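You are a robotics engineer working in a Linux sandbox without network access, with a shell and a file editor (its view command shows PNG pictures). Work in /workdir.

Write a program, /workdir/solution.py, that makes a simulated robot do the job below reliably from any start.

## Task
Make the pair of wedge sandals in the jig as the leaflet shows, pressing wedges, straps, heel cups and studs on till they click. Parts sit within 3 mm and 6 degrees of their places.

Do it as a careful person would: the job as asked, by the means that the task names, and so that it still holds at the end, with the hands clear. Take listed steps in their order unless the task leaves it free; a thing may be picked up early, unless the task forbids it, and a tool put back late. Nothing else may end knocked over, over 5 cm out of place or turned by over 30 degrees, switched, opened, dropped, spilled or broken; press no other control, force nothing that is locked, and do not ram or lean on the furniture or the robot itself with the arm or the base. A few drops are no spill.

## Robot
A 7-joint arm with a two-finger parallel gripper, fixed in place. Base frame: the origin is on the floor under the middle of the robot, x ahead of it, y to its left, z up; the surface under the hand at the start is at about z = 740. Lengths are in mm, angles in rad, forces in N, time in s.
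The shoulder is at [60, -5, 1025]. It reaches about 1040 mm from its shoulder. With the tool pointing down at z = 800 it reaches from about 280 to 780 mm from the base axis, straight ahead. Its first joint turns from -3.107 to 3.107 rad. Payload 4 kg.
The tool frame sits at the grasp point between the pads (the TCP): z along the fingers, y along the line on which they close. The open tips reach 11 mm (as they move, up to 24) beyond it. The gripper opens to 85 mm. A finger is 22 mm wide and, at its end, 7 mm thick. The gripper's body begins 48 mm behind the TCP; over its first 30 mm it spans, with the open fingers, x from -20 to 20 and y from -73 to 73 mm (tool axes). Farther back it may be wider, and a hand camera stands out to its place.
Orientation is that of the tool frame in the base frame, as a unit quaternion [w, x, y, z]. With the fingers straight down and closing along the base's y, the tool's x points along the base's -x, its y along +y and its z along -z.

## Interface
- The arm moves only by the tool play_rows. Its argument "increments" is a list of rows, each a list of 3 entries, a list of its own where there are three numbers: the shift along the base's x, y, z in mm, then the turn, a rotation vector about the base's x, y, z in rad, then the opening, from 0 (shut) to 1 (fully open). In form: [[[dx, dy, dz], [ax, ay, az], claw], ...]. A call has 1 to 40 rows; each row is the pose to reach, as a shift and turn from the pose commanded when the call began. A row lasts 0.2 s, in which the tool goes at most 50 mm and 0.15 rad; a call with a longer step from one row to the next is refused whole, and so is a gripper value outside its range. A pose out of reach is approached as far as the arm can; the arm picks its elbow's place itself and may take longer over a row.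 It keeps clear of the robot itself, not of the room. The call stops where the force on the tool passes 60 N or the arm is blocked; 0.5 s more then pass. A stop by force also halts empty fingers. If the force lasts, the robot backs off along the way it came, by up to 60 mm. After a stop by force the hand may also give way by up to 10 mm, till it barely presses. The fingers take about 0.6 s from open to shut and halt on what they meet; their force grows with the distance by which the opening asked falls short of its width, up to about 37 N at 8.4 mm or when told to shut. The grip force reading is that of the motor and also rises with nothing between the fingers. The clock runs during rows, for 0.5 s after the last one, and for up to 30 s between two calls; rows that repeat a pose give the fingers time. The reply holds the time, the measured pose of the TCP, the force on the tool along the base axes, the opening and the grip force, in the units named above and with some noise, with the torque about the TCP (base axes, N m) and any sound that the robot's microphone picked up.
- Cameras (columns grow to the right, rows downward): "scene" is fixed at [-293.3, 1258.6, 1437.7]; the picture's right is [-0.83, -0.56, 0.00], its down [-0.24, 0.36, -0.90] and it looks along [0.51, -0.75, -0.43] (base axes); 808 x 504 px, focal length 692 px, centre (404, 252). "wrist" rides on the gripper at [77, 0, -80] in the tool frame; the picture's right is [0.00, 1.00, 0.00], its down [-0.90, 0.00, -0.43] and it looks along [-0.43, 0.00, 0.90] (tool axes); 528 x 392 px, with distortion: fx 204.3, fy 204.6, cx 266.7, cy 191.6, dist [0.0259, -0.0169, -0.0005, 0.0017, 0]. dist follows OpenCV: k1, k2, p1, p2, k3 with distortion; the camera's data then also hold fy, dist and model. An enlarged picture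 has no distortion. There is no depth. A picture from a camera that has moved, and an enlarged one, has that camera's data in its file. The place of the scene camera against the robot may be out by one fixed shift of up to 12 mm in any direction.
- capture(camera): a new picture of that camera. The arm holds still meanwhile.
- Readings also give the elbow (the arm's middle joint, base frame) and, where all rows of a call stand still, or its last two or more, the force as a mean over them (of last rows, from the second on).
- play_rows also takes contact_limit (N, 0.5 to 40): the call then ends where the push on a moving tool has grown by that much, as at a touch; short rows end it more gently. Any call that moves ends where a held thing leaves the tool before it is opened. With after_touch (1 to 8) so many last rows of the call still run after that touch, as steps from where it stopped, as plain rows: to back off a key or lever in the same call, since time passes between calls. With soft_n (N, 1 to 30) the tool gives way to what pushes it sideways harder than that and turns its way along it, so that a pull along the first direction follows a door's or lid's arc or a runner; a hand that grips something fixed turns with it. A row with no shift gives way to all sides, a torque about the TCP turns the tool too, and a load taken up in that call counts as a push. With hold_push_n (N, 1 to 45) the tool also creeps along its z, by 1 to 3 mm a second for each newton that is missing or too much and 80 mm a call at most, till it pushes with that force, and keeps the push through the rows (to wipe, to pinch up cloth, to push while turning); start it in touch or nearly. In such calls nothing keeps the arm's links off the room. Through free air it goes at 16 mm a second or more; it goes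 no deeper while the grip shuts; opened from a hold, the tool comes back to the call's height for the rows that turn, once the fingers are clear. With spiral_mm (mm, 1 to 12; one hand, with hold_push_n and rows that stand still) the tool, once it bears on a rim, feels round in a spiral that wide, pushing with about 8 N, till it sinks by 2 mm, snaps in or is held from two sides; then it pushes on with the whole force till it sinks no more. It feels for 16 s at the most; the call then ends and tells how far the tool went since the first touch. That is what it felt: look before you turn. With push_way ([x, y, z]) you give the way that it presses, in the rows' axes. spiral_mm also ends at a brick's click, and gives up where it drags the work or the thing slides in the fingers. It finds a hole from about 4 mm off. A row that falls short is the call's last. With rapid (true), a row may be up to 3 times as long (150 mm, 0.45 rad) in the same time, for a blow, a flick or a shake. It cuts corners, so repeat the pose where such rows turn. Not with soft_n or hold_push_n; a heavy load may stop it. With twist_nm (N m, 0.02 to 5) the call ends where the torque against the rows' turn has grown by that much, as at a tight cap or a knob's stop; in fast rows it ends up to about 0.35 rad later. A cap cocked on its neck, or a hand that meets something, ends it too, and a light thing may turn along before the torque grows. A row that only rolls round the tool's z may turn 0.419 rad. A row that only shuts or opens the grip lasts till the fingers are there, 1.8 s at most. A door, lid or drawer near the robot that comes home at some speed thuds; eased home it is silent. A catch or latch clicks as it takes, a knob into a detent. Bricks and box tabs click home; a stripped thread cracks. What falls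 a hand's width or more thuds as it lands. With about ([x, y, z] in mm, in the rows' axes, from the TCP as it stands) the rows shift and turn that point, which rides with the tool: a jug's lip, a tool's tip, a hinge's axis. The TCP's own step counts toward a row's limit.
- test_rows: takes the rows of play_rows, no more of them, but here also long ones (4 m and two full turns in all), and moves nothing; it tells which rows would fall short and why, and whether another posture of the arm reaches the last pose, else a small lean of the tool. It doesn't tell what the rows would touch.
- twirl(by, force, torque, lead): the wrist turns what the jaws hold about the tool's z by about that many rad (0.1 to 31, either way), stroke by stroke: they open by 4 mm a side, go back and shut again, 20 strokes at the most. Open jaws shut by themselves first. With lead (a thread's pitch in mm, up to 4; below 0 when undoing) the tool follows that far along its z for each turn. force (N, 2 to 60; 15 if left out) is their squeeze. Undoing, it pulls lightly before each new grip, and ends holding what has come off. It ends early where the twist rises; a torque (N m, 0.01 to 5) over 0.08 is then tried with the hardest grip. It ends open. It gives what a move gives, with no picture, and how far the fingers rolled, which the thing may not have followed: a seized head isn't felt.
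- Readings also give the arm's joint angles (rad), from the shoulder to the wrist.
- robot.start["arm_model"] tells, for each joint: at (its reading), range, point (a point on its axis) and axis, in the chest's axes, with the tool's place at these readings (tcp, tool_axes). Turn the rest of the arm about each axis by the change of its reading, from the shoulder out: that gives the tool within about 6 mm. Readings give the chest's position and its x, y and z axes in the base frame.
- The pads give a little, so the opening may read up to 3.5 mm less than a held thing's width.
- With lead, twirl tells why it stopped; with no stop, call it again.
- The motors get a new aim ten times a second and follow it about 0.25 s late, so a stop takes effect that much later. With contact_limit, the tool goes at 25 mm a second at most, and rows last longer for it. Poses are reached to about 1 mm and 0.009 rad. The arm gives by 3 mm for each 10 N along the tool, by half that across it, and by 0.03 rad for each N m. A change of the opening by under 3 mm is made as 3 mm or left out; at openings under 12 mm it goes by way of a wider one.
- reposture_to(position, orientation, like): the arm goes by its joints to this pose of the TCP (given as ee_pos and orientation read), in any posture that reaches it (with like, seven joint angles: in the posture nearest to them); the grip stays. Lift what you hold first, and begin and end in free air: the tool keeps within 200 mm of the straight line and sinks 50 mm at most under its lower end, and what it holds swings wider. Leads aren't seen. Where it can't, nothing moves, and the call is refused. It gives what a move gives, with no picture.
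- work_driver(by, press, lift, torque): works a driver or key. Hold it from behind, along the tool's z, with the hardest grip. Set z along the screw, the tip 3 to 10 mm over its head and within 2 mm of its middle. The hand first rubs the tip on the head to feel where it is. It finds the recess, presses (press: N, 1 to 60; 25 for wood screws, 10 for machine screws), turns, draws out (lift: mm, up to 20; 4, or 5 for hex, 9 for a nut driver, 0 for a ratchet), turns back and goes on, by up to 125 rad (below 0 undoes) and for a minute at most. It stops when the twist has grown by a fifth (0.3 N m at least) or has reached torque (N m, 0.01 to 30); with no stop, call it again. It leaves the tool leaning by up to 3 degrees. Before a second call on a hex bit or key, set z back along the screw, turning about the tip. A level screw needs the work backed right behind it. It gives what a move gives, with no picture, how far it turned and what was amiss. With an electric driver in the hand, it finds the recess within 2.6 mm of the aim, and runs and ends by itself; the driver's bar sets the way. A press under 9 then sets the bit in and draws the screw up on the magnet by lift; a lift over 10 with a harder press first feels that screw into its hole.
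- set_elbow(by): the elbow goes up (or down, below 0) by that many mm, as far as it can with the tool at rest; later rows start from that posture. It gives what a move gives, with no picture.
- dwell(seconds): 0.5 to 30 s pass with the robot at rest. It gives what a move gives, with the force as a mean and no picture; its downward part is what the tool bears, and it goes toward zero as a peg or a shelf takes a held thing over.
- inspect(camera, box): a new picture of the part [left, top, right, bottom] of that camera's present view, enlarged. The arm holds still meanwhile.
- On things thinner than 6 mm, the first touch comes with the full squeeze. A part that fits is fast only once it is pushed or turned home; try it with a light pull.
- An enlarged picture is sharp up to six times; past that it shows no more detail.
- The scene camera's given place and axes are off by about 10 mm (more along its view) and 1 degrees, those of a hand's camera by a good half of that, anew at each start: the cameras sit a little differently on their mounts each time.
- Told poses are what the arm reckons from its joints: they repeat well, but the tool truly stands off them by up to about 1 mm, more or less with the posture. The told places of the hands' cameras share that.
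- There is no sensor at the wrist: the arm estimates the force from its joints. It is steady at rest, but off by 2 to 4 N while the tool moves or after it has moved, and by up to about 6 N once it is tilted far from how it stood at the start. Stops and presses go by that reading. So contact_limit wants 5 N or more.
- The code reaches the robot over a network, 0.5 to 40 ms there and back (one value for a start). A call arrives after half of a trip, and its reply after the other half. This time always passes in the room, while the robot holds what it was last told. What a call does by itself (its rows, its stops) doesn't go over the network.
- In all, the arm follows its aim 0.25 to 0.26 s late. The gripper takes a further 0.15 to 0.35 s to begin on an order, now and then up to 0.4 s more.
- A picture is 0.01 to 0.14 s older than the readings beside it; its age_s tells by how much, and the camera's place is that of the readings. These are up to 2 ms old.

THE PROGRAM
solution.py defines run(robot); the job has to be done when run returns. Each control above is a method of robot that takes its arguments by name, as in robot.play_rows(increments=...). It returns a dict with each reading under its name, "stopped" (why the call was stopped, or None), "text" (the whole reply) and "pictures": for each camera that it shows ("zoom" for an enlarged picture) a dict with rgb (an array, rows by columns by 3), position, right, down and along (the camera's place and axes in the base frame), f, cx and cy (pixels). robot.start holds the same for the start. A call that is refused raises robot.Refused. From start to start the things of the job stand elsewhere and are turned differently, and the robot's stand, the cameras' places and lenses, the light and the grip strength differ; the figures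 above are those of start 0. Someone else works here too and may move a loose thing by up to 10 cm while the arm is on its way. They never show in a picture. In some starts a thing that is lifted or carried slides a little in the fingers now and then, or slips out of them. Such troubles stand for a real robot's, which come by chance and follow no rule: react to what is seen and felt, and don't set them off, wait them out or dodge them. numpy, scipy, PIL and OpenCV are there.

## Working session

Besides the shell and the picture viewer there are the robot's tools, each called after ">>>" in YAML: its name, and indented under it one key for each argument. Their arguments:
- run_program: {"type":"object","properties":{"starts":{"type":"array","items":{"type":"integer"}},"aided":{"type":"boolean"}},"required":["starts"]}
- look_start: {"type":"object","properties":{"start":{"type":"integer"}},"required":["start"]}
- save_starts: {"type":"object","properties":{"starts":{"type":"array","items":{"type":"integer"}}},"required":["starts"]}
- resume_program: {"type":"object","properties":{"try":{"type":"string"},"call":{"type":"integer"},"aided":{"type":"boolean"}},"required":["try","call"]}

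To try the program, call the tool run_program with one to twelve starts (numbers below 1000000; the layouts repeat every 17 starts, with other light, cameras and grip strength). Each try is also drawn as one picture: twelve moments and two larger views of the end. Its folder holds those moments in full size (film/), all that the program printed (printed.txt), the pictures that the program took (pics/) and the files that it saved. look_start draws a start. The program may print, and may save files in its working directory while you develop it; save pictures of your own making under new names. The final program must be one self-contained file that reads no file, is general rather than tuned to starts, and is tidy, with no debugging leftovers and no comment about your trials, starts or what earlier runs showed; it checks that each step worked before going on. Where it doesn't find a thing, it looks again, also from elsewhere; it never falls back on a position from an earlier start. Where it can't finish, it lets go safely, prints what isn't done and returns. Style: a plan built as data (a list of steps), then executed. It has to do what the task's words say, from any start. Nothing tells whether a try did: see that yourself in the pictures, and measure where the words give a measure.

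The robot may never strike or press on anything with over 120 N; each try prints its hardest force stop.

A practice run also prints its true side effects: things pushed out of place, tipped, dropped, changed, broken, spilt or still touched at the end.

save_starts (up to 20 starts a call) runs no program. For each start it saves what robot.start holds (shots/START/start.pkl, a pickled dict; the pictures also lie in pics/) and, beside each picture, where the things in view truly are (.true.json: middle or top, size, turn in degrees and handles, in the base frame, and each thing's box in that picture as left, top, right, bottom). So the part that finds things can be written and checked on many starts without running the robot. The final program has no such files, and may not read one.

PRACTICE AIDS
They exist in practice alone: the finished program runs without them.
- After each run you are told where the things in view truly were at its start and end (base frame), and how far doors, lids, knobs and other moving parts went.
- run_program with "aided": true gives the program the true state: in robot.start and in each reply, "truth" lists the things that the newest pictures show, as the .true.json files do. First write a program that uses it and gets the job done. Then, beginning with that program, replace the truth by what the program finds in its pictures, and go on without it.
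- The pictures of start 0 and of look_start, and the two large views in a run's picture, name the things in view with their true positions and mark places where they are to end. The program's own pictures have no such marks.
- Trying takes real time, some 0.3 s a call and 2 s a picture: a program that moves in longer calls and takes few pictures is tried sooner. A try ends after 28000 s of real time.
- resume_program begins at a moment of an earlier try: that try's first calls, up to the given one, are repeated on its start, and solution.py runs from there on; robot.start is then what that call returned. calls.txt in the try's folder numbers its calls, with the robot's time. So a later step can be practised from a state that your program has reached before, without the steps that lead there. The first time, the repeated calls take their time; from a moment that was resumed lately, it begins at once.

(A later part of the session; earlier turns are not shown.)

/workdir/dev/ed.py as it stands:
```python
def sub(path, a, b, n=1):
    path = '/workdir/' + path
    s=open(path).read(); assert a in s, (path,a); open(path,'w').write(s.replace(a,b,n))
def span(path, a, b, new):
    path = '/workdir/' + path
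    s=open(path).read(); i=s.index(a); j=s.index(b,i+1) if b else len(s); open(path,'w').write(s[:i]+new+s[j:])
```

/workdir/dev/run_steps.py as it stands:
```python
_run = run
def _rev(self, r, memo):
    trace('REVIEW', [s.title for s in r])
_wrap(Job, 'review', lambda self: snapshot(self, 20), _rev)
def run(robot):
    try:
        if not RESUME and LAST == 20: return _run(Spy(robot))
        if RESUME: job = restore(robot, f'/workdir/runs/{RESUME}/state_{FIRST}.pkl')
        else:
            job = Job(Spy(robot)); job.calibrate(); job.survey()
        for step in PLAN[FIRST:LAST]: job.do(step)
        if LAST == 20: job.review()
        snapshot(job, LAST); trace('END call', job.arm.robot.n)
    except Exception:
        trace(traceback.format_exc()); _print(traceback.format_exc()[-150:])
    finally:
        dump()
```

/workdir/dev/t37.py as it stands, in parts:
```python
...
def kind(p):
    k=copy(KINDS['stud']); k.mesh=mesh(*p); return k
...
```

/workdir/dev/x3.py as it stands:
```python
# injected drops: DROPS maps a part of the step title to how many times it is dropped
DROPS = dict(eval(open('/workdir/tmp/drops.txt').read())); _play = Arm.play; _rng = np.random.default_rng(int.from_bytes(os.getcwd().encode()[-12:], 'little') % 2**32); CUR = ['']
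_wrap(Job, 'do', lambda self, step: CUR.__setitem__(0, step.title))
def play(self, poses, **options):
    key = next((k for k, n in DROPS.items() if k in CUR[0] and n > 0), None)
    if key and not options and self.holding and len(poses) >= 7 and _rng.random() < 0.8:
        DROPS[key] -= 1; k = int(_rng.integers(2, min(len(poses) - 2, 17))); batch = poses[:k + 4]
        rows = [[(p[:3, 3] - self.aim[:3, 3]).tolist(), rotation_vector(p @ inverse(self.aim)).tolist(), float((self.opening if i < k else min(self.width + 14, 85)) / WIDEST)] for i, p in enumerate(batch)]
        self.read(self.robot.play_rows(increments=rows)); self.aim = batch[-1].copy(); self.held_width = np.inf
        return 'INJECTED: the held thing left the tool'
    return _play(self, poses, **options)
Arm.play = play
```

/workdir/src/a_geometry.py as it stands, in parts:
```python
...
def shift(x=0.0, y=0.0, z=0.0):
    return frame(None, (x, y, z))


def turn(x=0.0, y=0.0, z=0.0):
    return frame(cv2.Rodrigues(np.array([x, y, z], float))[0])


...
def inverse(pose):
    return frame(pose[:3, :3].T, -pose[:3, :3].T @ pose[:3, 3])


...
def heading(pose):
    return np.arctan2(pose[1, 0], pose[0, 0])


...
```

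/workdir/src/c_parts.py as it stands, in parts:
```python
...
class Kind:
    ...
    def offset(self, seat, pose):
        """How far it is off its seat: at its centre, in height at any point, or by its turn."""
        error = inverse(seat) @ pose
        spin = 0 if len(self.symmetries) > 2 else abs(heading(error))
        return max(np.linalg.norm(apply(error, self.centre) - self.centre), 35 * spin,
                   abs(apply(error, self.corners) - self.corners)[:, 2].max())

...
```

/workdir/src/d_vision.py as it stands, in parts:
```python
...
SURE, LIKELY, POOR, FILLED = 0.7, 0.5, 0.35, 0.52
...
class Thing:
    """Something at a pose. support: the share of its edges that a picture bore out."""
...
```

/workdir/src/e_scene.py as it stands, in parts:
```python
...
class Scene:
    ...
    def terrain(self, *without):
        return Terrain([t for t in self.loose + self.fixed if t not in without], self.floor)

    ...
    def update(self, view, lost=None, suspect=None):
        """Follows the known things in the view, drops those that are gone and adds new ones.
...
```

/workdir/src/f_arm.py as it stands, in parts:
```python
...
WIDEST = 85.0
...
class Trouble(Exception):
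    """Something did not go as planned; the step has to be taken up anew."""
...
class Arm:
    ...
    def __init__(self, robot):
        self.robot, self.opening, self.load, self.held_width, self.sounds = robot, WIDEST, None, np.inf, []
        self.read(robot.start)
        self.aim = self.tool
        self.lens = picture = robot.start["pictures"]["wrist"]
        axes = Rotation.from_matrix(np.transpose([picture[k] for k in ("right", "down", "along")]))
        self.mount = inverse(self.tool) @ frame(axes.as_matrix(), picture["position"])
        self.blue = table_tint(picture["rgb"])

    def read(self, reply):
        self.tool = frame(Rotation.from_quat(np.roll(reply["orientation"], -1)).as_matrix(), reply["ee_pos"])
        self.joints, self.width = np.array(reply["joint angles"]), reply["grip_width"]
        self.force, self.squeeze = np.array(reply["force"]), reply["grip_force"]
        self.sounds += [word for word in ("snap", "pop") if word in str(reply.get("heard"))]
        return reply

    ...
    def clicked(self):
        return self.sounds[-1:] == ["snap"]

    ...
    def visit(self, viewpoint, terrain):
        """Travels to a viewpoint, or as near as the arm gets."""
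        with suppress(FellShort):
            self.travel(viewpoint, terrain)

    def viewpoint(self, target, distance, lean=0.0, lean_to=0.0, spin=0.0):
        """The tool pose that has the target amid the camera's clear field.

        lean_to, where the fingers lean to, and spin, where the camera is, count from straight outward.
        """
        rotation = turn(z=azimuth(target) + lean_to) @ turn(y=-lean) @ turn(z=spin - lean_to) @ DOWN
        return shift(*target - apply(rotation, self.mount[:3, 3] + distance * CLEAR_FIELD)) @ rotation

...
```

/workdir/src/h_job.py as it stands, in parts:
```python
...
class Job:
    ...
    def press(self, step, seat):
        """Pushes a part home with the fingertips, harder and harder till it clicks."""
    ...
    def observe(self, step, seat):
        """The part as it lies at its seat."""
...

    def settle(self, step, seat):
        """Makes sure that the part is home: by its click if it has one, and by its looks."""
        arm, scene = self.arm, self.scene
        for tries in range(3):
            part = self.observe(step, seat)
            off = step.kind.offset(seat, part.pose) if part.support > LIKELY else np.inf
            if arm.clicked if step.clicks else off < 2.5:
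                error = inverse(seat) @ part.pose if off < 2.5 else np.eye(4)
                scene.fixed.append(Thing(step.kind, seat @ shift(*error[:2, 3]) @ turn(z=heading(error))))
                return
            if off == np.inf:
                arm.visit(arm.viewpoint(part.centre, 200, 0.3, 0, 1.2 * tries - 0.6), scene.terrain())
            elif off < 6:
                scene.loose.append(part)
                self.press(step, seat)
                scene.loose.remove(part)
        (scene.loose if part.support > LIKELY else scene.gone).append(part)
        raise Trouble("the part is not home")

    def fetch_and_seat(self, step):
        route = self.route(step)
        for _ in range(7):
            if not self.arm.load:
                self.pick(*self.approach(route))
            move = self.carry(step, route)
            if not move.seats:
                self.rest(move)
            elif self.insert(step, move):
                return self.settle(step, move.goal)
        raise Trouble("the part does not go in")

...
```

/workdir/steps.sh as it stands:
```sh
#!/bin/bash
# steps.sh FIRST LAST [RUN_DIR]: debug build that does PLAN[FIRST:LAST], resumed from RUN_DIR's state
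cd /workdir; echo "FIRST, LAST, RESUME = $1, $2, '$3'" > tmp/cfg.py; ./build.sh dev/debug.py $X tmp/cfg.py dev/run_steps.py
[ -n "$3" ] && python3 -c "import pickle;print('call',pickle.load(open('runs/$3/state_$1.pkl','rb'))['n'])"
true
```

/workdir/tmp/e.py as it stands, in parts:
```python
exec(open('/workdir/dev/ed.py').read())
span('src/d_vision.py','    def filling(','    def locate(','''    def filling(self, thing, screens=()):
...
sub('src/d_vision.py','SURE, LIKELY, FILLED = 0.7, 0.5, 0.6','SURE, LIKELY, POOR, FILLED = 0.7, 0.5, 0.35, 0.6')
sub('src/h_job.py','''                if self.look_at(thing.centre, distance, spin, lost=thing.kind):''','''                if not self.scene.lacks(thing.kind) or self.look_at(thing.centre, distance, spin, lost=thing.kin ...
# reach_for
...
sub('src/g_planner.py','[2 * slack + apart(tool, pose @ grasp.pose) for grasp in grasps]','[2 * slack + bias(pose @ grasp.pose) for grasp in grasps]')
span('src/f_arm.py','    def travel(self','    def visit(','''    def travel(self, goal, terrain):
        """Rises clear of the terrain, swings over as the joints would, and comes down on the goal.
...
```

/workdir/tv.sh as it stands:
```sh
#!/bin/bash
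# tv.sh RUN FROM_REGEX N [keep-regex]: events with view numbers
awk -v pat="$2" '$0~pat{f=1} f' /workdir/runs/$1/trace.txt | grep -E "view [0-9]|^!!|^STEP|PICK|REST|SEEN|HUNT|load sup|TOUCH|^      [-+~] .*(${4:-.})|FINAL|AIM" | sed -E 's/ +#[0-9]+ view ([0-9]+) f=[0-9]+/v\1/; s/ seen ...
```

```bash
cd /workdir && grep -B22 -A22 "snap, pop" runs/042_start18/trace.txt | cut -c1-220; echo; grep -B8 -A16 "snap, pop" runs/042_start29/trace.txt | cut -c1-220
```

```text
   #675 1148.0s play[2] d=[-0. -0.  0.]  p=[521.2, 156.9, 872.4] F=[-2.9, -3.1, -0.8] w=14.7/44   
   #676 view 181 f=1227
      load sup=0.79 moved [-0.01  0.01  0.  ] [-0.1 -0.  -5. ]
      levelfit left toe strap sup=0.88 seen=0.13 off=0.9
      base [-0.58  0.43  0.59] [0.01 0.01 0.07]
   #677 1149.0s play[2] d=[ 0.1 -0.1  0.1]  p=[521.3, 156.8, 872.5] F=[-1.7, -0.8, 0.2] w=14.7/44   
   #678 view 182 f=1227
      load sup=0.79 moved [ 0.02  0.01 -0.04] [-0.  -0.1 -3.8]
      levelfit left toe strap sup=0.88 seen=0.12 off=0.6
      base [-0.6   0.01  0.04] [ 0.    0.02 -0.09]
   #679 1150.4s play[4] d=[-0.5  0.  -3.7]  p=[520.5, 156.5, 868.8] F=[-0.9, -1.8, 0.2] w=14.7/44   
  AIMED goal=[520.58 156.71 860.98] off [-0.08 -0.21  7.82] [-0.08  0.05  0.26]
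   #680 1152.6s play[9] d=[  0.    0.  -10.6] {'contact_limit': 6} p=[521.0, 157.0, 862.4] F=[-2.0, -1.3, 2.4] w=14.7/44  stopped in row 9: the force on the tool changed by as much a 
   #681 1154.2s play[5] d=[0. 0. 0.] {'hold_push_n': 20.0, 'push_way': [0, 0, -1]} p=[521.8, 156.9, 862.0] F=[-5.4, -2.7, 20.0] w=14.7/44   
   #682 1155.7s play[5] d=[0. 0. 0.] {'hold_push_n': 3.0, 'push_way': [0, 0, -1]} p=[521.0, 156.5, 862.4] F=[-1.1, -1.6, 3.2] w=14.7/44   
   #683 1156.6s play[1] d=[0. 0. 0.]  p=[520.4, 156.4, 860.8] F=[-0.6, -1.6, 0.7] w=24.9/0   
   #684 1157.9s play[4] d=[ 0.  0. 45.]  p=[520.5, 156.2, 906.5] F=[-0.5, -1.9, -1.1] w=24.9/0   
   #685 view 183 f=1218
  SEEN [1.03 0.46 2.53] [ 0.29  0.01 -2.59] mis=2.8 sup=0.86
   #686 1159.0s play[2] d=[ 0.2 -0.1  4.1]  p=[520.7, 156.4, 910.0] F=[-1.3, -0.8, 0.8] w=0.0/35   
   #687 1162.5s play[14] d=[  0.    0.  -42.8] {'contact_limit': 6} p=[521.2, 156.4, 872.2] F=[-1.8, -1.3, 1.2] w=0.0/34  stopped in row 14: the force on the tool changed by as much  
   #688 1164.0s play[5] d=[0. 0. 0.] {'hold_push_n': 24.0, 'push_way': [0, 0, -1]} p=[522.4, 156.6, 871.4] F=[-5.0, -2.5, 23.2] w=0.0/34   
   #689 1165.5s play[5] d=[0. 0. 0.] {'hold_push_n': 28.0, 'push_way': [0, 0, -1]} p=[522.4, 156.7, 870.4] F=[-6.9, -3.9, 28.7] w=0.0/34   {'heard': 'snap, pop'}
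   #690 1167.0s play[5] d=[0. 0. 0.] {'hold_push_n': 32.0, 'push_way': [0, 0, -1]} p=[522.4, 156.8, 870.4] F=[-7.6, -4.4, 30.9] w=0.0/34   {'heard': 'snap'}
   #691 1168.5s play[5] d=[0. 0. 0.] {'hold_push_n': 3.0, 'push_way': [0, 0, -1]} p=[521.1, 156.5, 870.9] F=[1.4, -1.0, 3.4] w=0.0/34   
   #692 1170.0s play[5] d=[ 0.  0. 50.]  p=[520.4, 156.5, 920.2] F=[-0.8, -3.2, -1.1] w=69.9/0   
   #693 view 184 f=1220
  SEEN [1.15 0.6  1.34] [-0.02  0.23 -0.47] mis=1.9 sup=0.86
STEP 19 right stud call=693 t=1170 cpu=164
   #694 1174.2s play[14] d=[ -57.8 -202.  -109.7]  p=[462.9, -45.0, 810.5] F=[-2.4, -1.6, -1.2] w=25.2/0 q=[-0.3  0.9  0.3  1.7 -0.7  1.3 -0.3]  
   #695 view 185 f=757
  PICK stud             c=[462.1 -37.8 746. ] yaw=13.3 tilt=0.0 sup=0.91 seen=1.00 w=14.9 lean=38 goal=[463.87 -45.37 766.16]
   #696 1175.5s play[2] d=[  0.5  -0.  -18.8]  p=[463.6, -45.7, 792.0] F=[-1.5, -1.3, 0.3] w=25.2/0   
   #697 view 186 f=1227
   #698 1178.3s play[11] d=[  0.1   0.1 -30.9] {'contact_limit': 6} p=[463.5, -45.5, 765.6] F=[-0.8, -4.0, 0.1] w=25.2/0  stopped in row 11: the force on the tool changed by as much  
   #699 1179.2s play[2] d=[0.1 0.  0.9]  p=[463.3, -45.2, 766.4] F=[-1.4, -2.3, -0.7] w=25.2/0   
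   #700 1180.3s play[1] d=[0. 0. 0.]  p=[463.3, -45.2, 766.4] F=[-1.3, -2.2, -0.7] w=14.7/44   
   #701 1181.6s play[4] d=[ 0.  0. 25.]  p=[463.6, -45.3, 791.4] F=[-0.5, -1.1, -1.7] w=14.7/44   
   #702 1186.5s play[21] d=[ 53.4 183.2  97.3]  p=[516.8, 138.7, 888.3] F=[-1.9, -2.6, -1.1] w=14.7/44 q=[ 0.   0.7  0.3  1.7 -0.9  1.2 -0.7]  
   #703 1191.2s play[21] d=[-70.9 254.5 -63.4]  p=[445.5, 392.3, 825.0] F=[-1.1, -1.6, -0.6] w=14.7/44 q=[ 0.5  0.7  0.1  1.9 -1.4  0.6 -0.8]  
   #704 1193.3s play[8] d=[-28.6  29.9 -40.9]  p=[417.8, 422.1, 783.8] F=[-1.4, -2.2, 0.2] w=14.7/43 q=[ 0.6  0.8 -0.   1.9 -1.6  0.5 -0.7]  
   #705 view 187 f=1227
      load sup=0.90 moved [0.18 0.2  0.03] [-4.3 -0.1 -5.8]
  REST [417.91 429.94 739.48] [0. 0. 0.] price=8.3 goal=[416.75 422.68 766.41]
   #706 1194.4s play[2] d=[-0.7  0.3 -5.8]  p=[416.7, 422.7, 778.2] F=[-1.5, -1.3, -1.8] w=14.7/44   

   #669 1168.4s play[5] d=[0. 0. 0.] {'hold_push_n': 3.0, 'push_way': [0, 0, -1]} p=[522.0, -58.6, 862.0] F=[0.9, 1.4, 2.0] w=14.8/42   
   #670 1169.5s play[1] d=[0. 0. 0.]  p=[521.6, -58.5, 860.6] F=[0.3, 1.1, 1.5] w=24.4/0   
   #671 1170.9s play[4] d=[ 0.  0. 45.]  p=[521.6, -58.7, 906.0] F=[0.7, 1.0, -1.3] w=24.4/0   
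   #672 view 171 f=1220
  SEEN [ 0.32 -0.37  1.84] [0.28 0.06 5.63] mis=1.9 sup=0.91
   #673 1172.0s play[2] d=[-0.2  1.   4.6]  p=[521.9, -58.1, 910.8] F=[1.1, 1.1, -0.1] w=0.0/34   
   #674 1175.4s play[14] d=[ -0.1   0.1 -42.9] {'contact_limit': 6} p=[522.0, -57.6, 872.5] F=[0.3, 2.6, 1.1] w=0.0/32  stopped in row 14: the force on the tool changed by as much  
   #675 1176.9s play[5] d=[0. 0. 0.] {'hold_push_n': 24.0, 'push_way': [0, 0, -1]} p=[522.6, -58.1, 871.8] F=[-5.4, 2.8, 23.7] w=0.0/32   
   #676 1178.4s play[5] d=[0. 0. 0.] {'hold_push_n': 28.0, 'push_way': [0, 0, -1]} p=[522.7, -57.8, 870.5] F=[-8.0, 1.9, 28.1] w=0.0/33   {'heard': 'snap, pop'}
   #677 1179.9s play[5] d=[0. 0. 0.] {'hold_push_n': 32.0, 'push_way': [0, 0, -1]} p=[522.7, -57.9, 870.5] F=[-8.3, 3.1, 32.0] w=0.0/32   {'heard': 'snap'}
   #678 1181.5s play[5] d=[0. 0. 0.] {'hold_push_n': 3.0, 'push_way': [0, 0, -1]} p=[522.1, -57.7, 871.0] F=[0.6, 0.6, 3.1] w=0.0/33   
   #679 1183.0s play[5] d=[ 0.  0. 50.]  p=[521.2, -57.7, 920.7] F=[-1.7, 1.2, -1.0] w=70.5/0   
   #680 view 172 f=1220
  SEEN [ 0.57 -0.73  0.86] [0.23 0.07 0.3 ] mis=1.3 sup=0.91
   #681 1187.9s play[21] d=[-60.1 -61.8  22.1]  p=[461.4, -119.4, 942.9] F=[-0.6, 2.9, 1.3] w=70.5/0 q=[-1.1  0.7 -1.   1.6  0.2  1.2  1.8]  
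   #682 view 173 f=456
      levelfit left outsole sup=0.82 seen=0.41 off=1.4
      levelfit right outsole sup=0.00 seen=0.00 off=0.0
      levelfit left midsole sup=0.84 seen=0.54 off=0.8
      levelfit right midsole sup=0.00 seen=0.00 off=0.0
      levelfit left wedge sup=0.73 seen=0.74 off=0.5
      levelfit right wedge sup=0.75 seen=0.54 off=1.0
      levelfit left toe strap sup=0.74 seen=0.39 off=0.6
      levelfit right toe strap sup=0.69 seen=0.45 off=0.4
      levelfit narrow strap sup=0.83 seen=0.85 off=1.1
```

```bash
cd /workdir && grep -E "pop" runs/0[2-4]*/trace.txt | cut -c1-230
```

```text
runs/037_start24/trace.txt:   #597 1017.4s play[5] d=[0. 0. 0.] {'hold_push_n': 32.0, 'push_way': [0, 0, -1]} p=[523.3, 44.7, 870.5] F=[-5.7, 1.6, 32.8] w=0.0/39   {'heard': 'snap, pop'}
runs/042_start18/trace.txt:   #689 1165.5s play[5] d=[0. 0. 0.] {'hold_push_n': 28.0, 'push_way': [0, 0, -1]} p=[522.4, 156.7, 870.4] F=[-6.9, -3.9, 28.7] w=0.0/34   {'heard': 'snap, pop'}
runs/042_start29/trace.txt:   #676 1178.4s play[5] d=[0. 0. 0.] {'hold_push_n': 28.0, 'push_way': [0, 0, -1]} p=[522.7, -57.8, 870.5] F=[-8.0, 1.9, 28.1] w=0.0/33   {'heard': 'snap, pop'}
```

```bash
cd /workdir && python3 - <<'E'
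exec(open('dev/ed.py').read())
sub('src/f_arm.py','''        self.sounds += [word for word in ("snap", "pop") if word in str(reply.get("heard"))]
''','''        self.sounds.update({word: str(reply.get("heard")).count(word) for word in ("snap", "pop")})
''')
sub('src/f_arm.py','''        return self.sounds[-1:] == ["snap"]''','''        return self.sounds["snap"] > self.sounds["pop"]''')
sub('src/f_arm.py','''        self.robot, self.opening, self.load, self.held_width, self.sounds = robot, WIDEST, None, np.inf, []
''','''        self.robot, self.opening, self.sounds = robot, WIDEST, Counter()
        self.load, self.held_width = None, np.inf
''')
span('src/h_job.py','    def settle(self','    def fetch_and_seat','''    def settle(self, step, seat):
        """Makes sure that the part is home: by its click if it has one, and by its looks.

        One that has snapped and popped by turns counts as home once the hardest press brings no sound.
        """
        arm, scene, quiet = self.arm, self.scene, False
        for tries in range(4):
            part = self.observe(step, seat)
            off = step.kind.offset(seat, part.pose) if part.support > LIKELY else np.inf
            if arm.clicked or (off < 2.5 and (not step.clicks or (quiet and arm.sounds["snap"]))):
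                error = inverse(seat) @ part.pose if off < 2.5 else np.eye(4)
                scene.fixed.append(Thing(step.kind, seat @ shift(*error[:2, 3]) @ turn(z=heading(error))))
                return
            if 6 < off < np.inf or quiet or tries == 3:
                break
            if off == np.inf:
                arm.visit(arm.viewpoint(part.centre, 200, 0.3, 0, 1.2 * tries - 1.2), scene.terrain())
            else:
                scene.loose.append(part)
                quiet = self.press(step, seat)
                scene.loose.remove(part)
        (scene.loose if part.support > LIKELY else scene.gone).append(part)
        raise Trouble("the part is not home")

''')
E
sed -n '/def press/,/def observe/p' src/h_job.py; cat dev/ed.py
```

```text
    def press(self, step, seat):
        """Pushes a part home with the fingertips, harder and harder till it clicks."""
        arm, press = self.arm, step.kind.press
        goals = [seat @ symmetry @ shift(*press.point) @ turn(z=quarter) @ DOWN @ shift(z=-fingertip(press.opening))
                 for symmetry in step.kind.symmetries for quarter in (np.pi / 2, -np.pi / 2)]
        goal = min(goals, key=lambda goal: difference(goal, arm.tool)[1] + 9 * ~reachable(goal))
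        arm.opening = press.opening
        arm.travel(shift(z=40) @ goal, self.scene.terrain())
        arm.lower(shift(z=-3) @ goal, 8)
        for force in (24, 28, 32, 36, 40, 45) if step.clicks else (10,):
            if not arm.clicked:
                arm.push(force)
        arm.push(3)
        arm.opening = 70
        arm.line(shift(z=50) @ arm.aim, 15)

    def observe(self, step, seat):
def sub(path, a, b, n=1):
    path = '/workdir/' + path
    s=open(path).read(); assert a in s, (path,a); open(path,'w').write(s.replace(a,b,n))
def span(path, a, b, new):
    path = '/workdir/' + path
    s=open(path).read(); i=s.index(a); j=s.index(b,i+1) if b else len(s); open(path,'w').write(s[:i]+new+s[j:])
```

```bash
cd /workdir && python3 - <<'E'
exec(open('dev/ed.py').read())
span('src/h_job.py','    def settle(self','    def fetch_and_seat','''    def settle(self, step, seat):
        """Makes sure that the part is home: by its click if it has one, and by its looks.

        One that has snapped and popped by turns counts as home once the hardest press brings no sound.
        """
        arm, scene, quiet = self.arm, self.scene, False
        for tries in range(4):
            part = self.observe(step, seat)
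            off = step.kind.offset(seat, part.pose) if part.support > LIKELY else np.inf
            fast = arm.clicked or (quiet and arm.sounds["snap"] and off < 2.5)
            if fast if step.clicks else off < 2.5:
                error = inverse(seat) @ part.pose if off < 2.5 else np.eye(4)
                scene.fixed.append(Thing(step.kind, seat @ shift(*error[:2, 3]) @ turn(z=heading(error))))
                return
            if off == np.inf and tries < 3:
                arm.visit(arm.viewpoint(part.centre, 200, 0.3, 0, 1.2 * tries - 1.2), scene.terrain())
            elif off < 6 and tries < 3:
                heard = arm.sounds.copy()
                scene.loose.append(part)
                self.press(step, seat)
                scene.loose.remove(part)
                quiet = arm.sounds == heard
        (scene.loose if part.support > LIKELY else scene.gone).append(part)
        raise Trouble("the part is not home")

''')
E
echo "{'left heel cup':1,'right heel cup':1,'left large':1,'right large':1,'left small':1,'right small':1,'left stud':1,'right stud':1}" > tmp/drops.txt; X=dev/x3.py ./steps.sh 0 20
```

```text
2192 solution.py
```

>>> run_program:
  starts: [31,32,33,34,35,36,37,38]

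```text
start 31: the program ran to its end; ended at 1752 s after 825 calls; force stops 0; side effects: none; picture: runs/043_start31/film.png
truly, at the start (base frame, mm): left outsole middle [360.0, 240.0, 752.0], turned -86.0 degrees; left midsole middle [390.0, 351.0, 744.0], turned -90.0 degrees; large flower middle [699.0, -56.0, 743.0], turned -146.0 degrees; small flower middle [667.0, 35.0, 743.0], turned 37.0 degrees; right outsole middle [394.0, -149.0, 752.0], turned -97.0 degrees; right midsole middle [400.0, -259.0, 744.0], turned -90.0 degrees; large flower middle [603.0, -20.0, 743.0], turned -79.0 degrees; small flower middle [679.0, 100.0, 743.0], turned 159.0 degrees; left cork wedge middle [430.0, 536.0, 758.0], turned 144.0 degrees; left toe strap middle [732.0, 458.0, 751.0], turned 123.0 degrees; narrow strap middle [599.0, 174.0, 752.0], turned 118.0 degrees; instep strap middle [635.0, 337.0, 752.0], turned 13.0 degrees; heel cup middle [659.0, 169.0, 761.0], turned -77.0 degrees; flower stud middle [729.0, 66.0, 746.0], turned 88.0 degrees; right cork wedge middle [418.0, -429.0, 758.0], turned 41.0 degrees; right toe strap middle [715.0, -177.0, 751.0], turned -102.0 degrees
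truly, at the end (base frame, mm): left outsole middle [409.0, 108.0, 762.0], turned -91.0 degrees; left midsole middle [409.0, 108.0, 762.0], turned -91.0 degrees; large flower middle [472.0, -7.0, 824.0], turned -115.0 degrees; small flower middle [472.0, -6.0, 831.0], turned 31.0 degrees; right outsole middle [409.0, -8.0, 762.0], turned -89.0 degrees; right midsole middle [409.0, -8.0, 762.0], turned -89.0 degrees; large flower middle [472.0, 105.0, 824.0], turned -91.0 degrees; small flower middle [472.0, 106.0, 831.0], turned 149.0 degrees; left cork wedge middle [409.0, 108.0, 785.0], turned -91.0 degrees; left toe strap middle [472.0, 106.0, 808.0], turned -91.0 degrees; narrow strap middle [422.0, 112.0, 805.0], turned 89.0 degrees; instep strap middle [375.0, -13.0, 815.0], turned 91.0 degrees; heel cup middle [313.0, 112.0, 814.0], turned -92.0 degrees; flower stud middle [472.0, -7.0, 841.0], turned 75.0 degrees; right cork wedge middle [409.0, -8.0, 785.0], turned -89.0 degrees; right toe strap middle [472.0, -7.0, 808.0], turned -89.0 degrees
right heel cup: INJECTED: the held thing left the tool
right large flower: INJECTED: the held thing left the tool
left small flower: INJECTED: the held thing left the tool
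left stud: INJECTED: the held thing left the tool
right stud: INJECTED: the held thing left the tool
Both sandals are made.

start 32: the program ran to its end; ended at 1629 s after 864 calls; force stops 0; side effects: none; picture: runs/043_start32/film.png
truly, at the start (base frame, mm): left outsole middle [394.0, 230.0, 752.0], turned -89.0 degrees; left midsole middle [390.0, 350.0, 744.0], turned -85.0 degrees; large flower middle [701.0, 317.0, 743.0], turned 46.0 degrees; right outsole middle [389.0, -156.0, 752.0], turned -87.0 degrees; right midsole middle [400.0, -259.0, 744.0], turned -90.0 degrees; large flower middle [600.0, -61.0, 743.0], turned -98.0 degrees; left cork wedge middle [372.0, 539.0, 758.0], turned 71.0 degrees; left toe strap middle [662.0, 210.0, 751.0], turned 30.0 degrees; narrow strap middle [617.0, 297.0, 752.0], turned -59.0 degrees; instep strap middle [543.0, 165.0, 780.0], turned 104.0 degrees; heel cup middle [603.0, 87.0, 761.0], turned 5.0 degrees; flower stud middle [497.0, -85.0, 746.0], turned -55.0 degrees; right cork wedge middle [390.0, -373.0, 758.0], turned -93.0 degrees; right toe strap middle [695.0, -381.0, 751.0], turned -163.0 degrees; narrow strap middle [644.0, -44.0, 753.0], turned -150.0 degrees; instep strap middle [677.0, -154.0, 750.0], turned 130.0 degrees
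truly, at the end (base frame, mm): left outsole middle [409.0, 107.0, 762.0], turned -90.0 degrees; left midsole middle [408.0, 107.0, 762.0], turned -91.0 degrees; large flower middle [472.0, -9.0, 824.0], turned 38.0 degrees; small flower middle [472.0, 106.0, 831.0], turned -28.0 degrees; right outsole middle [409.0, -9.0, 762.0], turned -90.0 degrees; right midsole middle [409.0, -9.0, 762.0], turned -90.0 degrees; large flower middle [471.0, 106.0, 824.0], turned -89.0 degrees; small flower middle [472.0, -9.0, 831.0], turned 29.0 degrees; left cork wedge middle [409.0, 107.0, 785.0], turned -91.0 degrees; left toe strap middle [472.0, 106.0, 808.0], turned -91.0 degrees; narrow strap middle [422.0, 112.0, 805.0], turned -91.0 degrees; instep strap middle [375.0, 112.0, 815.0], turned 89.0 degrees; heel cup middle [313.0, 110.0, 814.0], turned -90.0 degrees; flower stud middle [472.0, -9.0, 841.0], turned -21.0 degrees; right cork wedge middle [409.0, -9.0, 785.0], turned -91.0 degrees; right toe strap middle [472.0, -9.0, 807.0], turned -91.0 degrees
right heel cup: INJECTED: the held thing left the tool
right heel cup: the heel cup is not seen in the hand
right heel cup: the heel cup is not seen in the hand
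right large flower: INJECTED: the held thing left the tool
left small flower: INJECTED: the held thing left the tool
right small flower: stopped in row 15: the held thing left the tool; the commanded pose is now the measured one
right small flower: INJECTED: the held thing left the tool
left stud: INJECTED: the held thing left the tool
Both sandals are made.

start 33: the program ran to its end; ended at 2870 s after 825 calls; force stops 0; side effects: none; picture: runs/043_start33/film.png
truly, at the start (base frame, mm): left outsole middle [392.0, 350.0, 752.0], turned -96.0 degrees; left midsole middle [400.0, 459.0, 744.0], turned -90.0 degrees; large flower middle [696.0, 219.0, 743.0], turned -40.0 degrees; small flower middle [658.0, 73.0, 743.0], turned 81.0 degrees; right outsole middle [401.0, -39.0, 752.0], turned -87.0 degrees; right midsole middle [400.0, -159.0, 744.0], turned -90.0 degrees; large flower middle [587.0, 39.0, 743.0], turned 98.0 degrees; small flower middle [591.0, 256.0, 743.0], turned 66.0 degrees; left cork wedge middle [391.0, 620.0, 758.0], turned -128.0 degrees; left toe strap middle [653.0, 594.0, 751.0], turned -77.0 degrees; narrow strap middle [707.0, 482.0, 749.0], turned -30.0 degrees; instep strap middle [675.0, 337.0, 750.0], turned 30.0 degrees; heel cup middle [591.0, 192.0, 761.0], turned -90.0 degrees; flower stud middle [669.0, -97.0, 746.0], turned -18.0 degrees; right cork wedge middle [454.0, -351.0, 758.0], turned -19.0 degrees; right toe strap middle [688.0, -193.0, 751.0], turned -77.0 degrees
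truly, at the end (base frame, mm): left outsole middle [409.0, 208.0, 762.0], turned -91.0 degrees; left midsole middle [409.0, 207.0, 762.0], turned -91.0 degrees; large flower middle [696.0, 219.0, 743.0], turned -40.0 degrees; small flower middle [658.0, 73.0, 743.0], turned 81.0 degrees; right outsole middle [408.0, 93.0, 762.0], turned -90.0 degrees; right midsole middle [408.0, 93.0, 762.0], turned -90.0 degrees; large flower middle [587.0, 39.0, 743.0], turned 98.0 degrees; small flower middle [591.0, 256.0, 743.0], turned 66.0 degrees; left cork wedge middle [409.0, 208.0, 785.0], turned -91.0 degrees; left toe strap middle [472.0, 206.0, 808.0], turned -91.0 degrees; narrow strap middle [422.0, 212.0, 805.0], turned 89.0 degrees; instep strap middle [374.0, 88.0, 815.0], turned 90.0 degrees; heel cup middle [529.0, 139.0, 779.0], turned 10.0 degrees; flower stud middle [669.0, -97.0, 746.0], turned -18.0 degrees; right cork wedge middle [408.0, 93.0, 785.0], turned -90.0 degrees; right toe strap middle [471.0, 93.0, 808.0], turned -90.0 degrees
right toe strap: stopped in row 17: the held thing left the tool; the commanded pose is now the measured one
right heel cup: INJECTED: the held thing left the tool
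right heel cup: the heel cup can't be taken
right heel cup: the grip missed
right heel cup: the heel cup can't be taken
right heel cup: the grip missed
right heel cup: the heel cup can't be taken
right heel cup: the heel cup can't be taken
right heel cup: the heel cup can't be taken
Stopped: the right heel cup would not go on
Not done: right heel cup, left large flower, right large flower, left small flower, right small flower, left stud, right stud

start 34: the program ran to its end; ended at 1516 s after 841 calls; force stops 0; side effects: none; picture: runs/043_start34/film.png
truly, at the start (base frame, mm): left outsole middle [442.0, 236.0, 752.0], turned -87.0 degrees; left midsole middle [435.0, 348.0, 744.0], turned -90.0 degrees; large flower middle [543.0, 509.0, 743.0], turned 34.0 degrees; small flower middle [720.0, 226.0, 743.0], turned -126.0 degrees; right outsole middle [436.0, -130.0, 752.0], turned 104.0 degrees; right midsole middle [450.0, -259.0, 744.0], turned -90.0 degrees; large flower middle [713.0, -3.0, 743.0], turned -88.0 degrees; left cork wedge middle [404.0, 539.0, 758.0], turned -3.0 degrees; left toe strap middle [735.0, 395.0, 751.0], turned 86.0 degrees; narrow strap middle [833.0, 304.0, 749.0], turned 48.0 degrees; instep strap middle [643.0, 205.0, 754.0], turned 47.0 degrees; heel cup middle [612.0, 141.0, 761.0], turned -38.0 degrees; flower stud middle [690.0, 305.0, 746.0], turned -173.0 degrees; right cork wedge middle [457.0, -438.0, 758.0], turned -151.0 degrees; right toe strap middle [629.0, -414.0, 755.0], turned 78.0 degrees; narrow strap middle [631.0, 5.0, 749.0], turned -54.0 degrees
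truly, at the end (base frame, mm): left outsole middle [459.0, 108.0, 762.0], turned -90.0 degrees; left midsole middle [458.0, 108.0, 762.0], turned -90.0 degrees; large flower middle [522.0, -8.0, 824.0], turned 12.0 degrees; small flower middle [522.0, 107.0, 831.0], turned 149.0 degrees; right outsole middle [459.0, -8.0, 762.0], turned -90.0 degrees; right midsole middle [459.0, -8.0, 762.0], turned -90.0 degrees; large flower middle [521.0, 107.0, 824.0], turned -91.0 degrees; small flower middle [522.0, -8.0, 831.0], turned 90.0 degrees; left cork wedge middle [459.0, 108.0, 785.0], turned -90.0 degrees; left toe strap middle [522.0, 107.0, 808.0], turned -90.0 degrees; narrow strap middle [472.0, -13.0, 805.0], turned 90.0 degrees; instep strap middle [425.0, -13.0, 815.0], turned 90.0 degrees; heel cup middle [363.0, 110.0, 814.0], turned -90.0 degrees; flower stud middle [522.0, 107.0, 841.0], turned -176.0 degrees; right cork wedge middle [459.0, -8.0, 785.0], turned -90.0 degrees; right toe strap middle [522.0, -8.0, 808.0], turned -90.0 degrees
right toe strap: stopped in row 6: the held thing left the tool; the commanded pose is now the measured one
left narrow strap: stopped in row 4: the held thing left the tool; the commanded pose is now the measured one
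right heel cup: INJECTED: the held thing left the tool
right large flower: INJECTED: the held thing left the tool
left small flower: INJECTED: the held thing left the tool
left stud: INJECTED: the held thing left the tool
right stud: INJECTED: the held thing left the tool
Both sandals are made.

start 35: the program ran to its end; ended at 1531 s after 793 calls; force stops 0; side effects: none; picture: runs/043_start35/film.png
truly, at the start (base frame, mm): left outsole middle [452.0, 289.0, 752.0], turned -93.0 degrees; left midsole middle [444.0, 397.0, 744.0], turned -89.0 degrees; large flower middle [638.0, 204.0, 743.0], turned -86.0 degrees; small flower middle [699.0, 482.0, 743.0], turned -174.0 degrees; right outsole middle [438.0, -112.0, 752.0], turned -91.0 degrees; right midsole middle [450.0, -209.0, 744.0], turned -90.0 degrees; small flower middle [731.0, 171.0, 743.0], turned 98.0 degrees; left cork wedge middle [418.0, 583.0, 758.0], turned -173.0 degrees; left toe strap middle [609.0, 608.0, 751.0], turned -154.0 degrees; narrow strap middle [737.0, 401.0, 749.0], turned -19.0 degrees; instep strap middle [732.0, 259.0, 750.0], turned 129.0 degrees; heel cup middle [638.0, 128.0, 761.0], turned -101.0 degrees; flower stud middle [707.0, 95.0, 746.0], turned -37.0 degrees; right cork wedge middle [469.0, -400.0, 758.0], turned -164.0 degrees; right toe strap middle [711.0, -230.0, 751.0], turned -28.0 degrees; narrow strap middle [725.0, -351.0, 749.0], turned -139.0 degrees
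truly, at the end (base frame, mm): left outsole middle [458.0, 158.0, 762.0], turned -90.0 degrees; left midsole middle [458.0, 158.0, 762.0], turned -90.0 degrees; large flower middle [521.0, 157.0, 824.0], turned -90.0 degrees; small flower middle [522.0, 44.0, 831.0], turned -30.0 degrees; right outsole middle [459.0, 43.0, 762.0], turned -90.0 degrees; right midsole middle [459.0, 42.0, 762.0], turned -90.0 degrees; large flower middle [522.0, 43.0, 824.0], turned -64.0 degrees; small flower middle [522.0, 157.0, 831.0], turned 90.0 degrees; left cork wedge middle [458.0, 158.0, 785.0], turned -90.0 degrees; left toe strap middle [521.0, 157.0, 808.0], turned -91.0 degrees; narrow strap middle [471.0, 162.0, 805.0], turned -90.0 degrees; instep strap middle [425.0, 38.0, 815.0], turned 90.0 degrees; heel cup middle [363.0, 161.0, 814.0], turned -90.0 degrees; flower stud middle [521.0, 157.0, 841.0], turned -50.0 degrees; right cork wedge middle [459.0, 43.0, 785.0], turned -90.0 degrees; right toe strap middle [522.0, 43.0, 808.0], turned -90.0 degrees
right heel cup: INJECTED: the held thing left the tool
right large flower: INJECTED: the held thing left the tool
left small flower: INJECTED: the held thing left the tool
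right small flower: INJECTED: the held thing left the tool
left stud: INJECTED: the held thing left the tool
right stud: INJECTED: the held thing left the tool
Both sandals are made.

start 36: the program ran to its end; ended at 1591 s after 640 calls; force stops 0; side effects: sandal cup l on the floor; picture: runs/043_start36/film.png
truly, at the start (base frame, mm): left outsole middle [395.0, 181.0, 752.0], turned -89.0 degrees; left midsole middle [401.0, 296.0, 744.0], turned -91.0 degrees; large flower middle [652.0, -48.0, 743.0], turned -171.0 degrees; small flower middle [669.0, 168.0, 743.0], turned -1.0 degrees; right outsole middle [401.0, -193.0, 752.0], turned -91.0 degrees; right midsole middle [395.0, -299.0, 744.0], turned -90.0 degrees; large flower middle [590.0, -113.0, 743.0], turned -90.0 degrees; small flower middle [680.0, 62.0, 743.0], turned -60.0 degrees; left cork wedge middle [351.0, 493.0, 758.0], turned -11.0 degrees; left toe strap middle [650.0, 520.0, 751.0], turned -146.0 degrees; narrow strap middle [601.0, 281.0, 754.0], turned 84.0 degrees; instep strap middle [685.0, 412.0, 750.0], turned -77.0 degrees; heel cup middle [599.0, 69.0, 761.0], turned 55.0 degrees; flower stud middle [657.0, 328.0, 746.0], turned -149.0 degrees; right cork wedge middle [439.0, -504.0, 758.0], turned 161.0 degrees; right toe strap middle [656.0, -303.0, 751.0], turned -16.0 degrees
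truly, at the end (base frame, mm): left outsole middle [409.0, 58.0, 762.0], turned -91.0 degrees; left midsole middle [409.0, 58.0, 762.0], turned -91.0 degrees; large flower middle [661.0, -56.0, 743.0], turned -168.0 degrees; small flower middle [669.0, 168.0, 743.0], turned -1.0 degrees; right outsole middle [409.0, -58.0, 762.0], turned -90.0 degrees; right midsole middle [409.0, -58.0, 762.0], turned -90.0 degrees; large flower middle [590.0, -113.0, 743.0], turned -90.0 degrees; small flower middle [680.0, 62.0, 743.0], turned -60.0 degrees; left cork wedge middle [409.0, 58.0, 785.0], turned -91.0 degrees; left toe strap middle [472.0, 56.0, 808.0], turned -91.0 degrees; narrow strap middle [422.0, -63.0, 805.0], turned 90.0 degrees; instep strap middle [375.0, 63.0, 815.0], turned -91.0 degrees; heel cup middle [671.0, -304.0, 19.0], turned 170.0 degrees; flower stud middle [657.0, 328.0, 746.0], turned -149.0 degrees; right cork wedge middle [409.0, -58.0, 785.0], turned -90.0 degrees; right toe strap middle [472.0, -57.0, 808.0], turned -90.0 degrees
right heel cup: INJECTED: the held thing left the tool
right heel cup: stopped in row 19: the held thing left the tool; the commanded pose is now the measured one
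Stopped: no heel cup is to be found
Not done: right heel cup, left large flower, right large flower, left small flower, right small flower, left stud, right stud

start 37: the program ran to its end; ended at 3129 s after 1271 calls; force stops 0; side effects: none; picture: runs/043_start37/film.png
truly, at the start (base frame, mm): left outsole middle [422.0, 352.0, 752.0], turned -90.0 degrees; left midsole middle [465.0, 456.0, 744.0], turned -92.0 degrees; large flower middle [703.0, 478.0, 743.0], turned 22.0 degrees; small flower middle [615.0, 127.0, 743.0], turned -33.0 degrees; right outsole middle [413.0, -35.0, 752.0], turned -78.0 degrees; right midsole middle [450.0, -159.0, 744.0], turned -90.0 degrees; large flower middle [709.0, 72.0, 743.0], turned -78.0 degrees; small flower middle [739.0, 238.0, 743.0], turned 151.0 degrees; left cork wedge middle [458.0, 636.0, 758.0], turned 40.0 degrees; left toe strap middle [771.0, 599.0, 751.0], turned 153.0 degrees; narrow strap middle [641.0, 284.0, 752.0], turned -179.0 degrees; instep strap middle [726.0, 157.0, 750.0], turned -62.0 degrees; heel cup middle [635.0, 206.0, 761.0], turned -77.0 degrees; flower stud middle [750.0, 303.0, 746.0], turned 107.0 degrees; right cork wedge middle [411.0, -350.0, 758.0], turned -154.0 degrees; right toe strap middle [697.0, -122.0, 751.0], turned -150.0 degrees
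truly, at the end (base frame, mm): left outsole middle [459.0, 209.0, 762.0], turned -90.0 degrees; left midsole middle [459.0, 209.0, 762.0], turned -91.0 degrees; large flower middle [521.0, 93.0, 824.0], turned 15.0 degrees; small flower middle [522.0, 208.0, 831.0], turned 4.0 degrees; right outsole middle [458.0, 93.0, 762.0], turned -90.0 degrees; right midsole middle [458.0, 93.0, 762.0], turned -90.0 degrees; large flower middle [522.0, 207.0, 824.0], turned -90.0 degrees; small flower middle [521.0, 93.0, 831.0], turned 150.0 degrees; left cork wedge middle [459.0, 209.0, 785.0], turned -90.0 degrees; left toe strap middle [522.0, 208.0, 808.0], turned -90.0 degrees; narrow strap middle [472.0, 213.0, 805.0], turned 90.0 degrees; instep strap middle [425.0, 214.0, 815.0], turned -90.0 degrees; heel cup middle [363.0, 212.0, 814.0], turned -90.0 degrees; flower stud middle [522.0, 208.0, 841.0], turned 118.0 degrees; right cork wedge middle [458.0, 93.0, 785.0], turned -90.0 degrees; right toe strap middle [521.0, 93.0, 808.0], turned -90.0 degrees
left wedge: the left wedge is not seen in the hand
left toe strap: stopped in row 6: the held thing left the tool; the commanded pose is now the measured one
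right heel cup: INJECTED: the held thing left the tool
right large flower: INJECTED: the held thing left the tool
left small flower: INJECTED: the held thing left the tool
left small flower: the part does not go in
right small flower: stopped in row 9: the held thing left the tool; the commanded pose is now the measured one
right small flower: INJECTED: the held thing left the tool
left stud: INJECTED: the held thing left the tool
left stud: stopped in row 8: the held thing left the tool; the commanded pose is now the measured one
right stud: the stud can't be taken
right stud: the stud can't be taken
right stud: the stud can't be taken
right stud: the stud can't be taken
right stud: the stud can't be taken
right stud: the stud can't be taken
right stud: the stud can't be taken
right stud: the stud can't be taken
Stopped: the right stud would not go on
Not done: right stud

start 38: the program ran to its end; ended at 1645 s after 894 calls; force stops 0; side effects: none; picture: runs/043_start38/film.png
truly, at the start (base frame, mm): left outsole middle [440.0, 259.0, 752.0], turned -92.0 degrees; left midsole middle [450.0, 359.0, 744.0], turned -90.0 degrees; large flower middle [813.0, 301.0, 743.0], turned -166.0 degrees; small flower middle [721.0, 215.0, 743.0], turned 93.0 degrees; right outsole middle [438.0, -141.0, 752.0], turned -90.0 degrees; right midsole middle [453.0, -252.0, 744.0], turned -93.0 degrees; large flower middle [643.0, -28.0, 743.0], turned -4.0 degrees; small flower middle [717.0, 165.0, 743.0], turned -12.0 degrees; left cork wedge middle [444.0, 529.0, 758.0], turned -45.0 degrees; left toe strap middle [654.0, 516.0, 753.0], turned 86.0 degrees; narrow strap middle [624.0, 320.0, 754.0], turned 177.0 degrees; instep strap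 middle [745.0, 68.0, 750.0], turned 179.0 degrees; heel cup middle [664.0, 80.0, 761.0], turned -101.0 degrees; flower stud middle [760.0, 2.0, 746.0], turned 102.0 degrees; right cork wedge middle [435.0, -362.0, 758.0], turned -93.0 degrees; right toe strap middle [740.0, -287.0, 751.0], turned 170.0 degrees
truly, at the end (base frame, mm): left outsole middle [459.0, 107.0, 762.0], turned -91.0 degrees; left midsole middle [458.0, 107.0, 762.0], turned -91.0 degrees; large flower middle [522.0, -6.0, 824.0], turned 167.0 degrees; small flower middle [521.0, -6.0, 831.0], turned 32.0 degrees; right outsole middle [459.0, -7.0, 762.0], turned -90.0 degrees; right midsole middle [459.0, -7.0, 762.0], turned -89.0 degrees; large flower middle [521.0, 105.0, 824.0], turned 14.0 degrees; small flower middle [521.0, 105.0, 831.0], turned -31.0 degrees; left cork wedge middle [459.0, 107.0, 785.0], turned -91.0 degrees; left toe strap middle [522.0, 105.0, 808.0], turned 89.0 degrees; narrow strap middle [472.0, -12.0, 805.0], turned -90.0 degrees; instep strap middle [425.0, -12.0, 815.0], turned -90.0 degrees; heel cup middle [363.0, 111.0, 814.0], turned -91.0 degrees; flower stud middle [522.0, -6.0, 841.0], turned 90.0 degrees; right cork wedge middle [459.0, -7.0, 785.0], turned -90.0 degrees; right toe strap middle [522.0, -6.0, 807.0], turned -90.0 degrees
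left toe strap: stopped in row 11: the held thing left the tool; the commanded pose is now the measured one
right heel cup: INJECTED: the held thing left the tool
right heel cup: the heel cup is not seen in the hand
right large flower: INJECTED: the held thing left the tool
left small flower: INJECTED: the held thing left the tool
right small flower: INJECTED: the held thing left the tool
left stud: INJECTED: the held thing left the tool
Both sandals are made.
```

```bash
cd /workdir; ./tv.sh 043_start33 "STEP 13" 70 heel
```

```text
STEP 13 right heel cup call=478 t=906 cpu=183
v122 v123  PICK heel cup c=[590 191 760] yaw=-89.9 tilt=0.1 sup=0.78 w=55.6 lean=0
v124 !! right heel cup: INJECTED: the held thing left the tool
v125  HUNT heel cup 9s []
v126  + heel cup c=[544 140 758] yaw=43.0 tilt=90.0 sup=0.63
v127  - heel cup c=[544 140 758] yaw=43.0 tilt=90.0 sup=0.15
v128  HUNT heel cup 22s []
v129  HUNT heel cup 32s []
v130  HUNT heel cup 35s ['heel cup c=[392 212 831] yaw=-21.7 tilt=98.6 sup=0.68']
 + heel cup c=[392 212 831] yaw=-21.7 tilt=98.6 sup=0.68
v131 v132 v133 v134 v135 v136  - heel cup c=[392 212 831] yaw=-21.7 tilt=98.6 sup=0.25
v137  HUNT heel cup 36s ['heel cup c=[394 212 826] yaw=-94.4 tilt=81.0 sup=0.72']
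 + heel cup c=[394 212 826] yaw=-94.4 tilt=81.0 sup=0.72
v138  - heel cup c=[394 212 826] yaw=-94.4 tilt=81.0 sup=0.27
v139  HUNT heel cup 31s ['heel cup c=[343 220 824] yaw=-169 tilt=88.8 sup=0.60']
 + heel cup c=[343 220 824] yaw=-169 tilt=88.8 sup=0.60
v140  - heel cup c=[343 220 824] yaw=-169 tilt=88.8 sup=0.29
v141  HUNT heel cup 36s ['heel cup c=[392 212 811] yaw=-91.3 tilt=90.0 sup=0.63']
 + heel cup c=[392 212 811] yaw=-91.3 tilt=90.0 sup=0.63
v142  ~ 4.9 heel cup c=[392 212 814] yaw=-90.6 tilt=88.4 sup=0.60
v143  HUNT heel cup 40s ['heel cup c=[394. 213 826] yaw=-93.1 tilt=78.9 sup=0.83']
 + heel cup c=[394. 213 826] yaw=-93.1 tilt=78.9 sup=0.83
 ~ 4.7 heel cup c=[391 212 811] yaw=-91.3 tilt=90.0 sup=0.62
v144 v145 v146 v147 v148 v149 !! right heel cup: the heel cup can't be taken
v150 v151 v152 v153 v154  ~ 10.3 heel cup c=[395 210. 820] yaw=-91.1 tilt=88.6 sup=0.62
v155  ~ 5.9 heel cup c=[394 212 818] yaw=-90.6 tilt=89.5 sup=0.56
 PICK heel cup c=[394 212 818] yaw=-90.6 tilt=89.5 sup=0.56 w=55.6 lean=15
v156 !! right heel cup: the grip missed
v157  HUNT heel cup 38s ['heel cup c=[391 205 841] yaw=-92.0 tilt=90.1 sup=0.73']
 + heel cup c=[391 205 841] yaw=-92.0 tilt=90.1 sup=0.73
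v158  - heel cup c=[391 205 841] yaw=-92.0 tilt=90.1 sup=0.00
v159  HUNT heel cup 36s ['heel cup c=[341 221 825] yaw=-142 tilt=84.3 sup=0.61']
 + heel cup c=[341 221 825] yaw=-142 tilt=84.3 sup=0.61
v160 v161  - heel cup c=[341 221 825] yaw=-142 tilt=84.3 sup=0.22
v162  HUNT heel cup 36s ['heel cup c=[385 217 832] yaw=-83.4 tilt=94.6 sup=0.66']
 + heel cup c=[385 217 832] yaw=-83.4 tilt=94.6 sup=0.66
v163 v164  HUNT heel cup 31s ['heel cup c=[386 216 831] yaw=-84.4 tilt=93.7 sup=0.63']
v165  HUNT heel cup 30s []
v166  HUNT heel cup 33s []
v167  HUNT heel cup 28s []
 ~ 9.3 heel cup c=[384 215 838] yaw=-84.5 tilt=93.4 sup=0.61
v168 v169  - heel cup c=[384 215 838] yaw=-84.5 tilt=93.4 sup=0.31
v170  HUNT heel cup 30s []
v171  HUNT heel cup 25s []
v172  HUNT heel cup 22s ['heel cup c=[391 212 817] yaw=-91.3 tilt=89.2 sup=0.66']
 + heel cup c=[391 212 817] yaw=-91.3 tilt=89.2 sup=0.66
v173  ~ 11.5 heel cup c=[389 211 822] yaw=-92.0 tilt=93.1 sup=0.60
v174  HUNT heel cup 20s ['heel cup c=[389 110 832] yaw=89.7 tilt=89.9 sup=0.67']
 + heel cup c=[389 110 832] yaw=89.7 tilt=89.9 sup=0.67
 ~ 16.0 heel cup c=[391 214 811] yaw=-90.9 tilt=90.0 sup=0.63
v175  - heel cup c=[389 110 832] yaw=89.7 tilt=89.9 sup=0.00
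v176  HUNT heel cup 26s []
 ~ 6.6 heel cup c=[393 211 811] yaw=-85.8 tilt=90.0 sup=0.53
v177  HUNT heel cup 28s ['heel cup c=[391 212 817. ] yaw=-91.4 tilt=89.1 sup=0.61']
 ~ 7.1 heel cup c=[392. 212 814] yaw=-91.3 tilt=88.7 sup=0.58
v178  HUNT heel cup 25s ['heel cup c=[390. 99. 835] yaw=70.7 tilt=94.3 sup=0.71']
 + heel cup c=[390. 99. 835] yaw=70.7 tilt=94.3 sup=0.71
v179  - heel cup c=[390. 99. 835] yaw=70.7 tilt=94.3 sup=0.12
v180 v181 v182 v183  ~ 4.3 heel cup c=[392. 212 811] yaw=-91.1 tilt=90.0 sup=0.62
v184 v185  ~ 3.5 heel cup c=[392 212 811] yaw=-91.9 tilt=88.7 sup=0.62
v186 !! right heel cup: the heel cup can't be taken
v187  + heel cup c=[541 138 758] yaw=38.8 tilt=90.0 sup=0.56
v188  PICK heel cup c=[392 212 811] yaw=-91.9 tilt=88.7 sup=0.62 w=55.6 lean=14
v189 !! right heel cup: the grip missed
v190  HUNT heel cup 27s ['heel cup c=[391 213 812] yaw=88.9 tilt=90.0 sup=0.68']
 + heel cup c=[391 213 812] yaw=88.9 tilt=90.0 sup=0.68
v191 v192  HUNT heel cup 19s []
v193  HUNT heel cup 29s ['heel cup c=[392 211 812] yaw=88.5 tilt=90.0 sup=0.63']
 + heel cup c=[392 211 812] yaw=88.5 tilt=90.0 sup=0.63
v194  ~ 5.5 heel cup c=[392 211 815] yaw=89.3 tilt=91.4 sup=0.60
```

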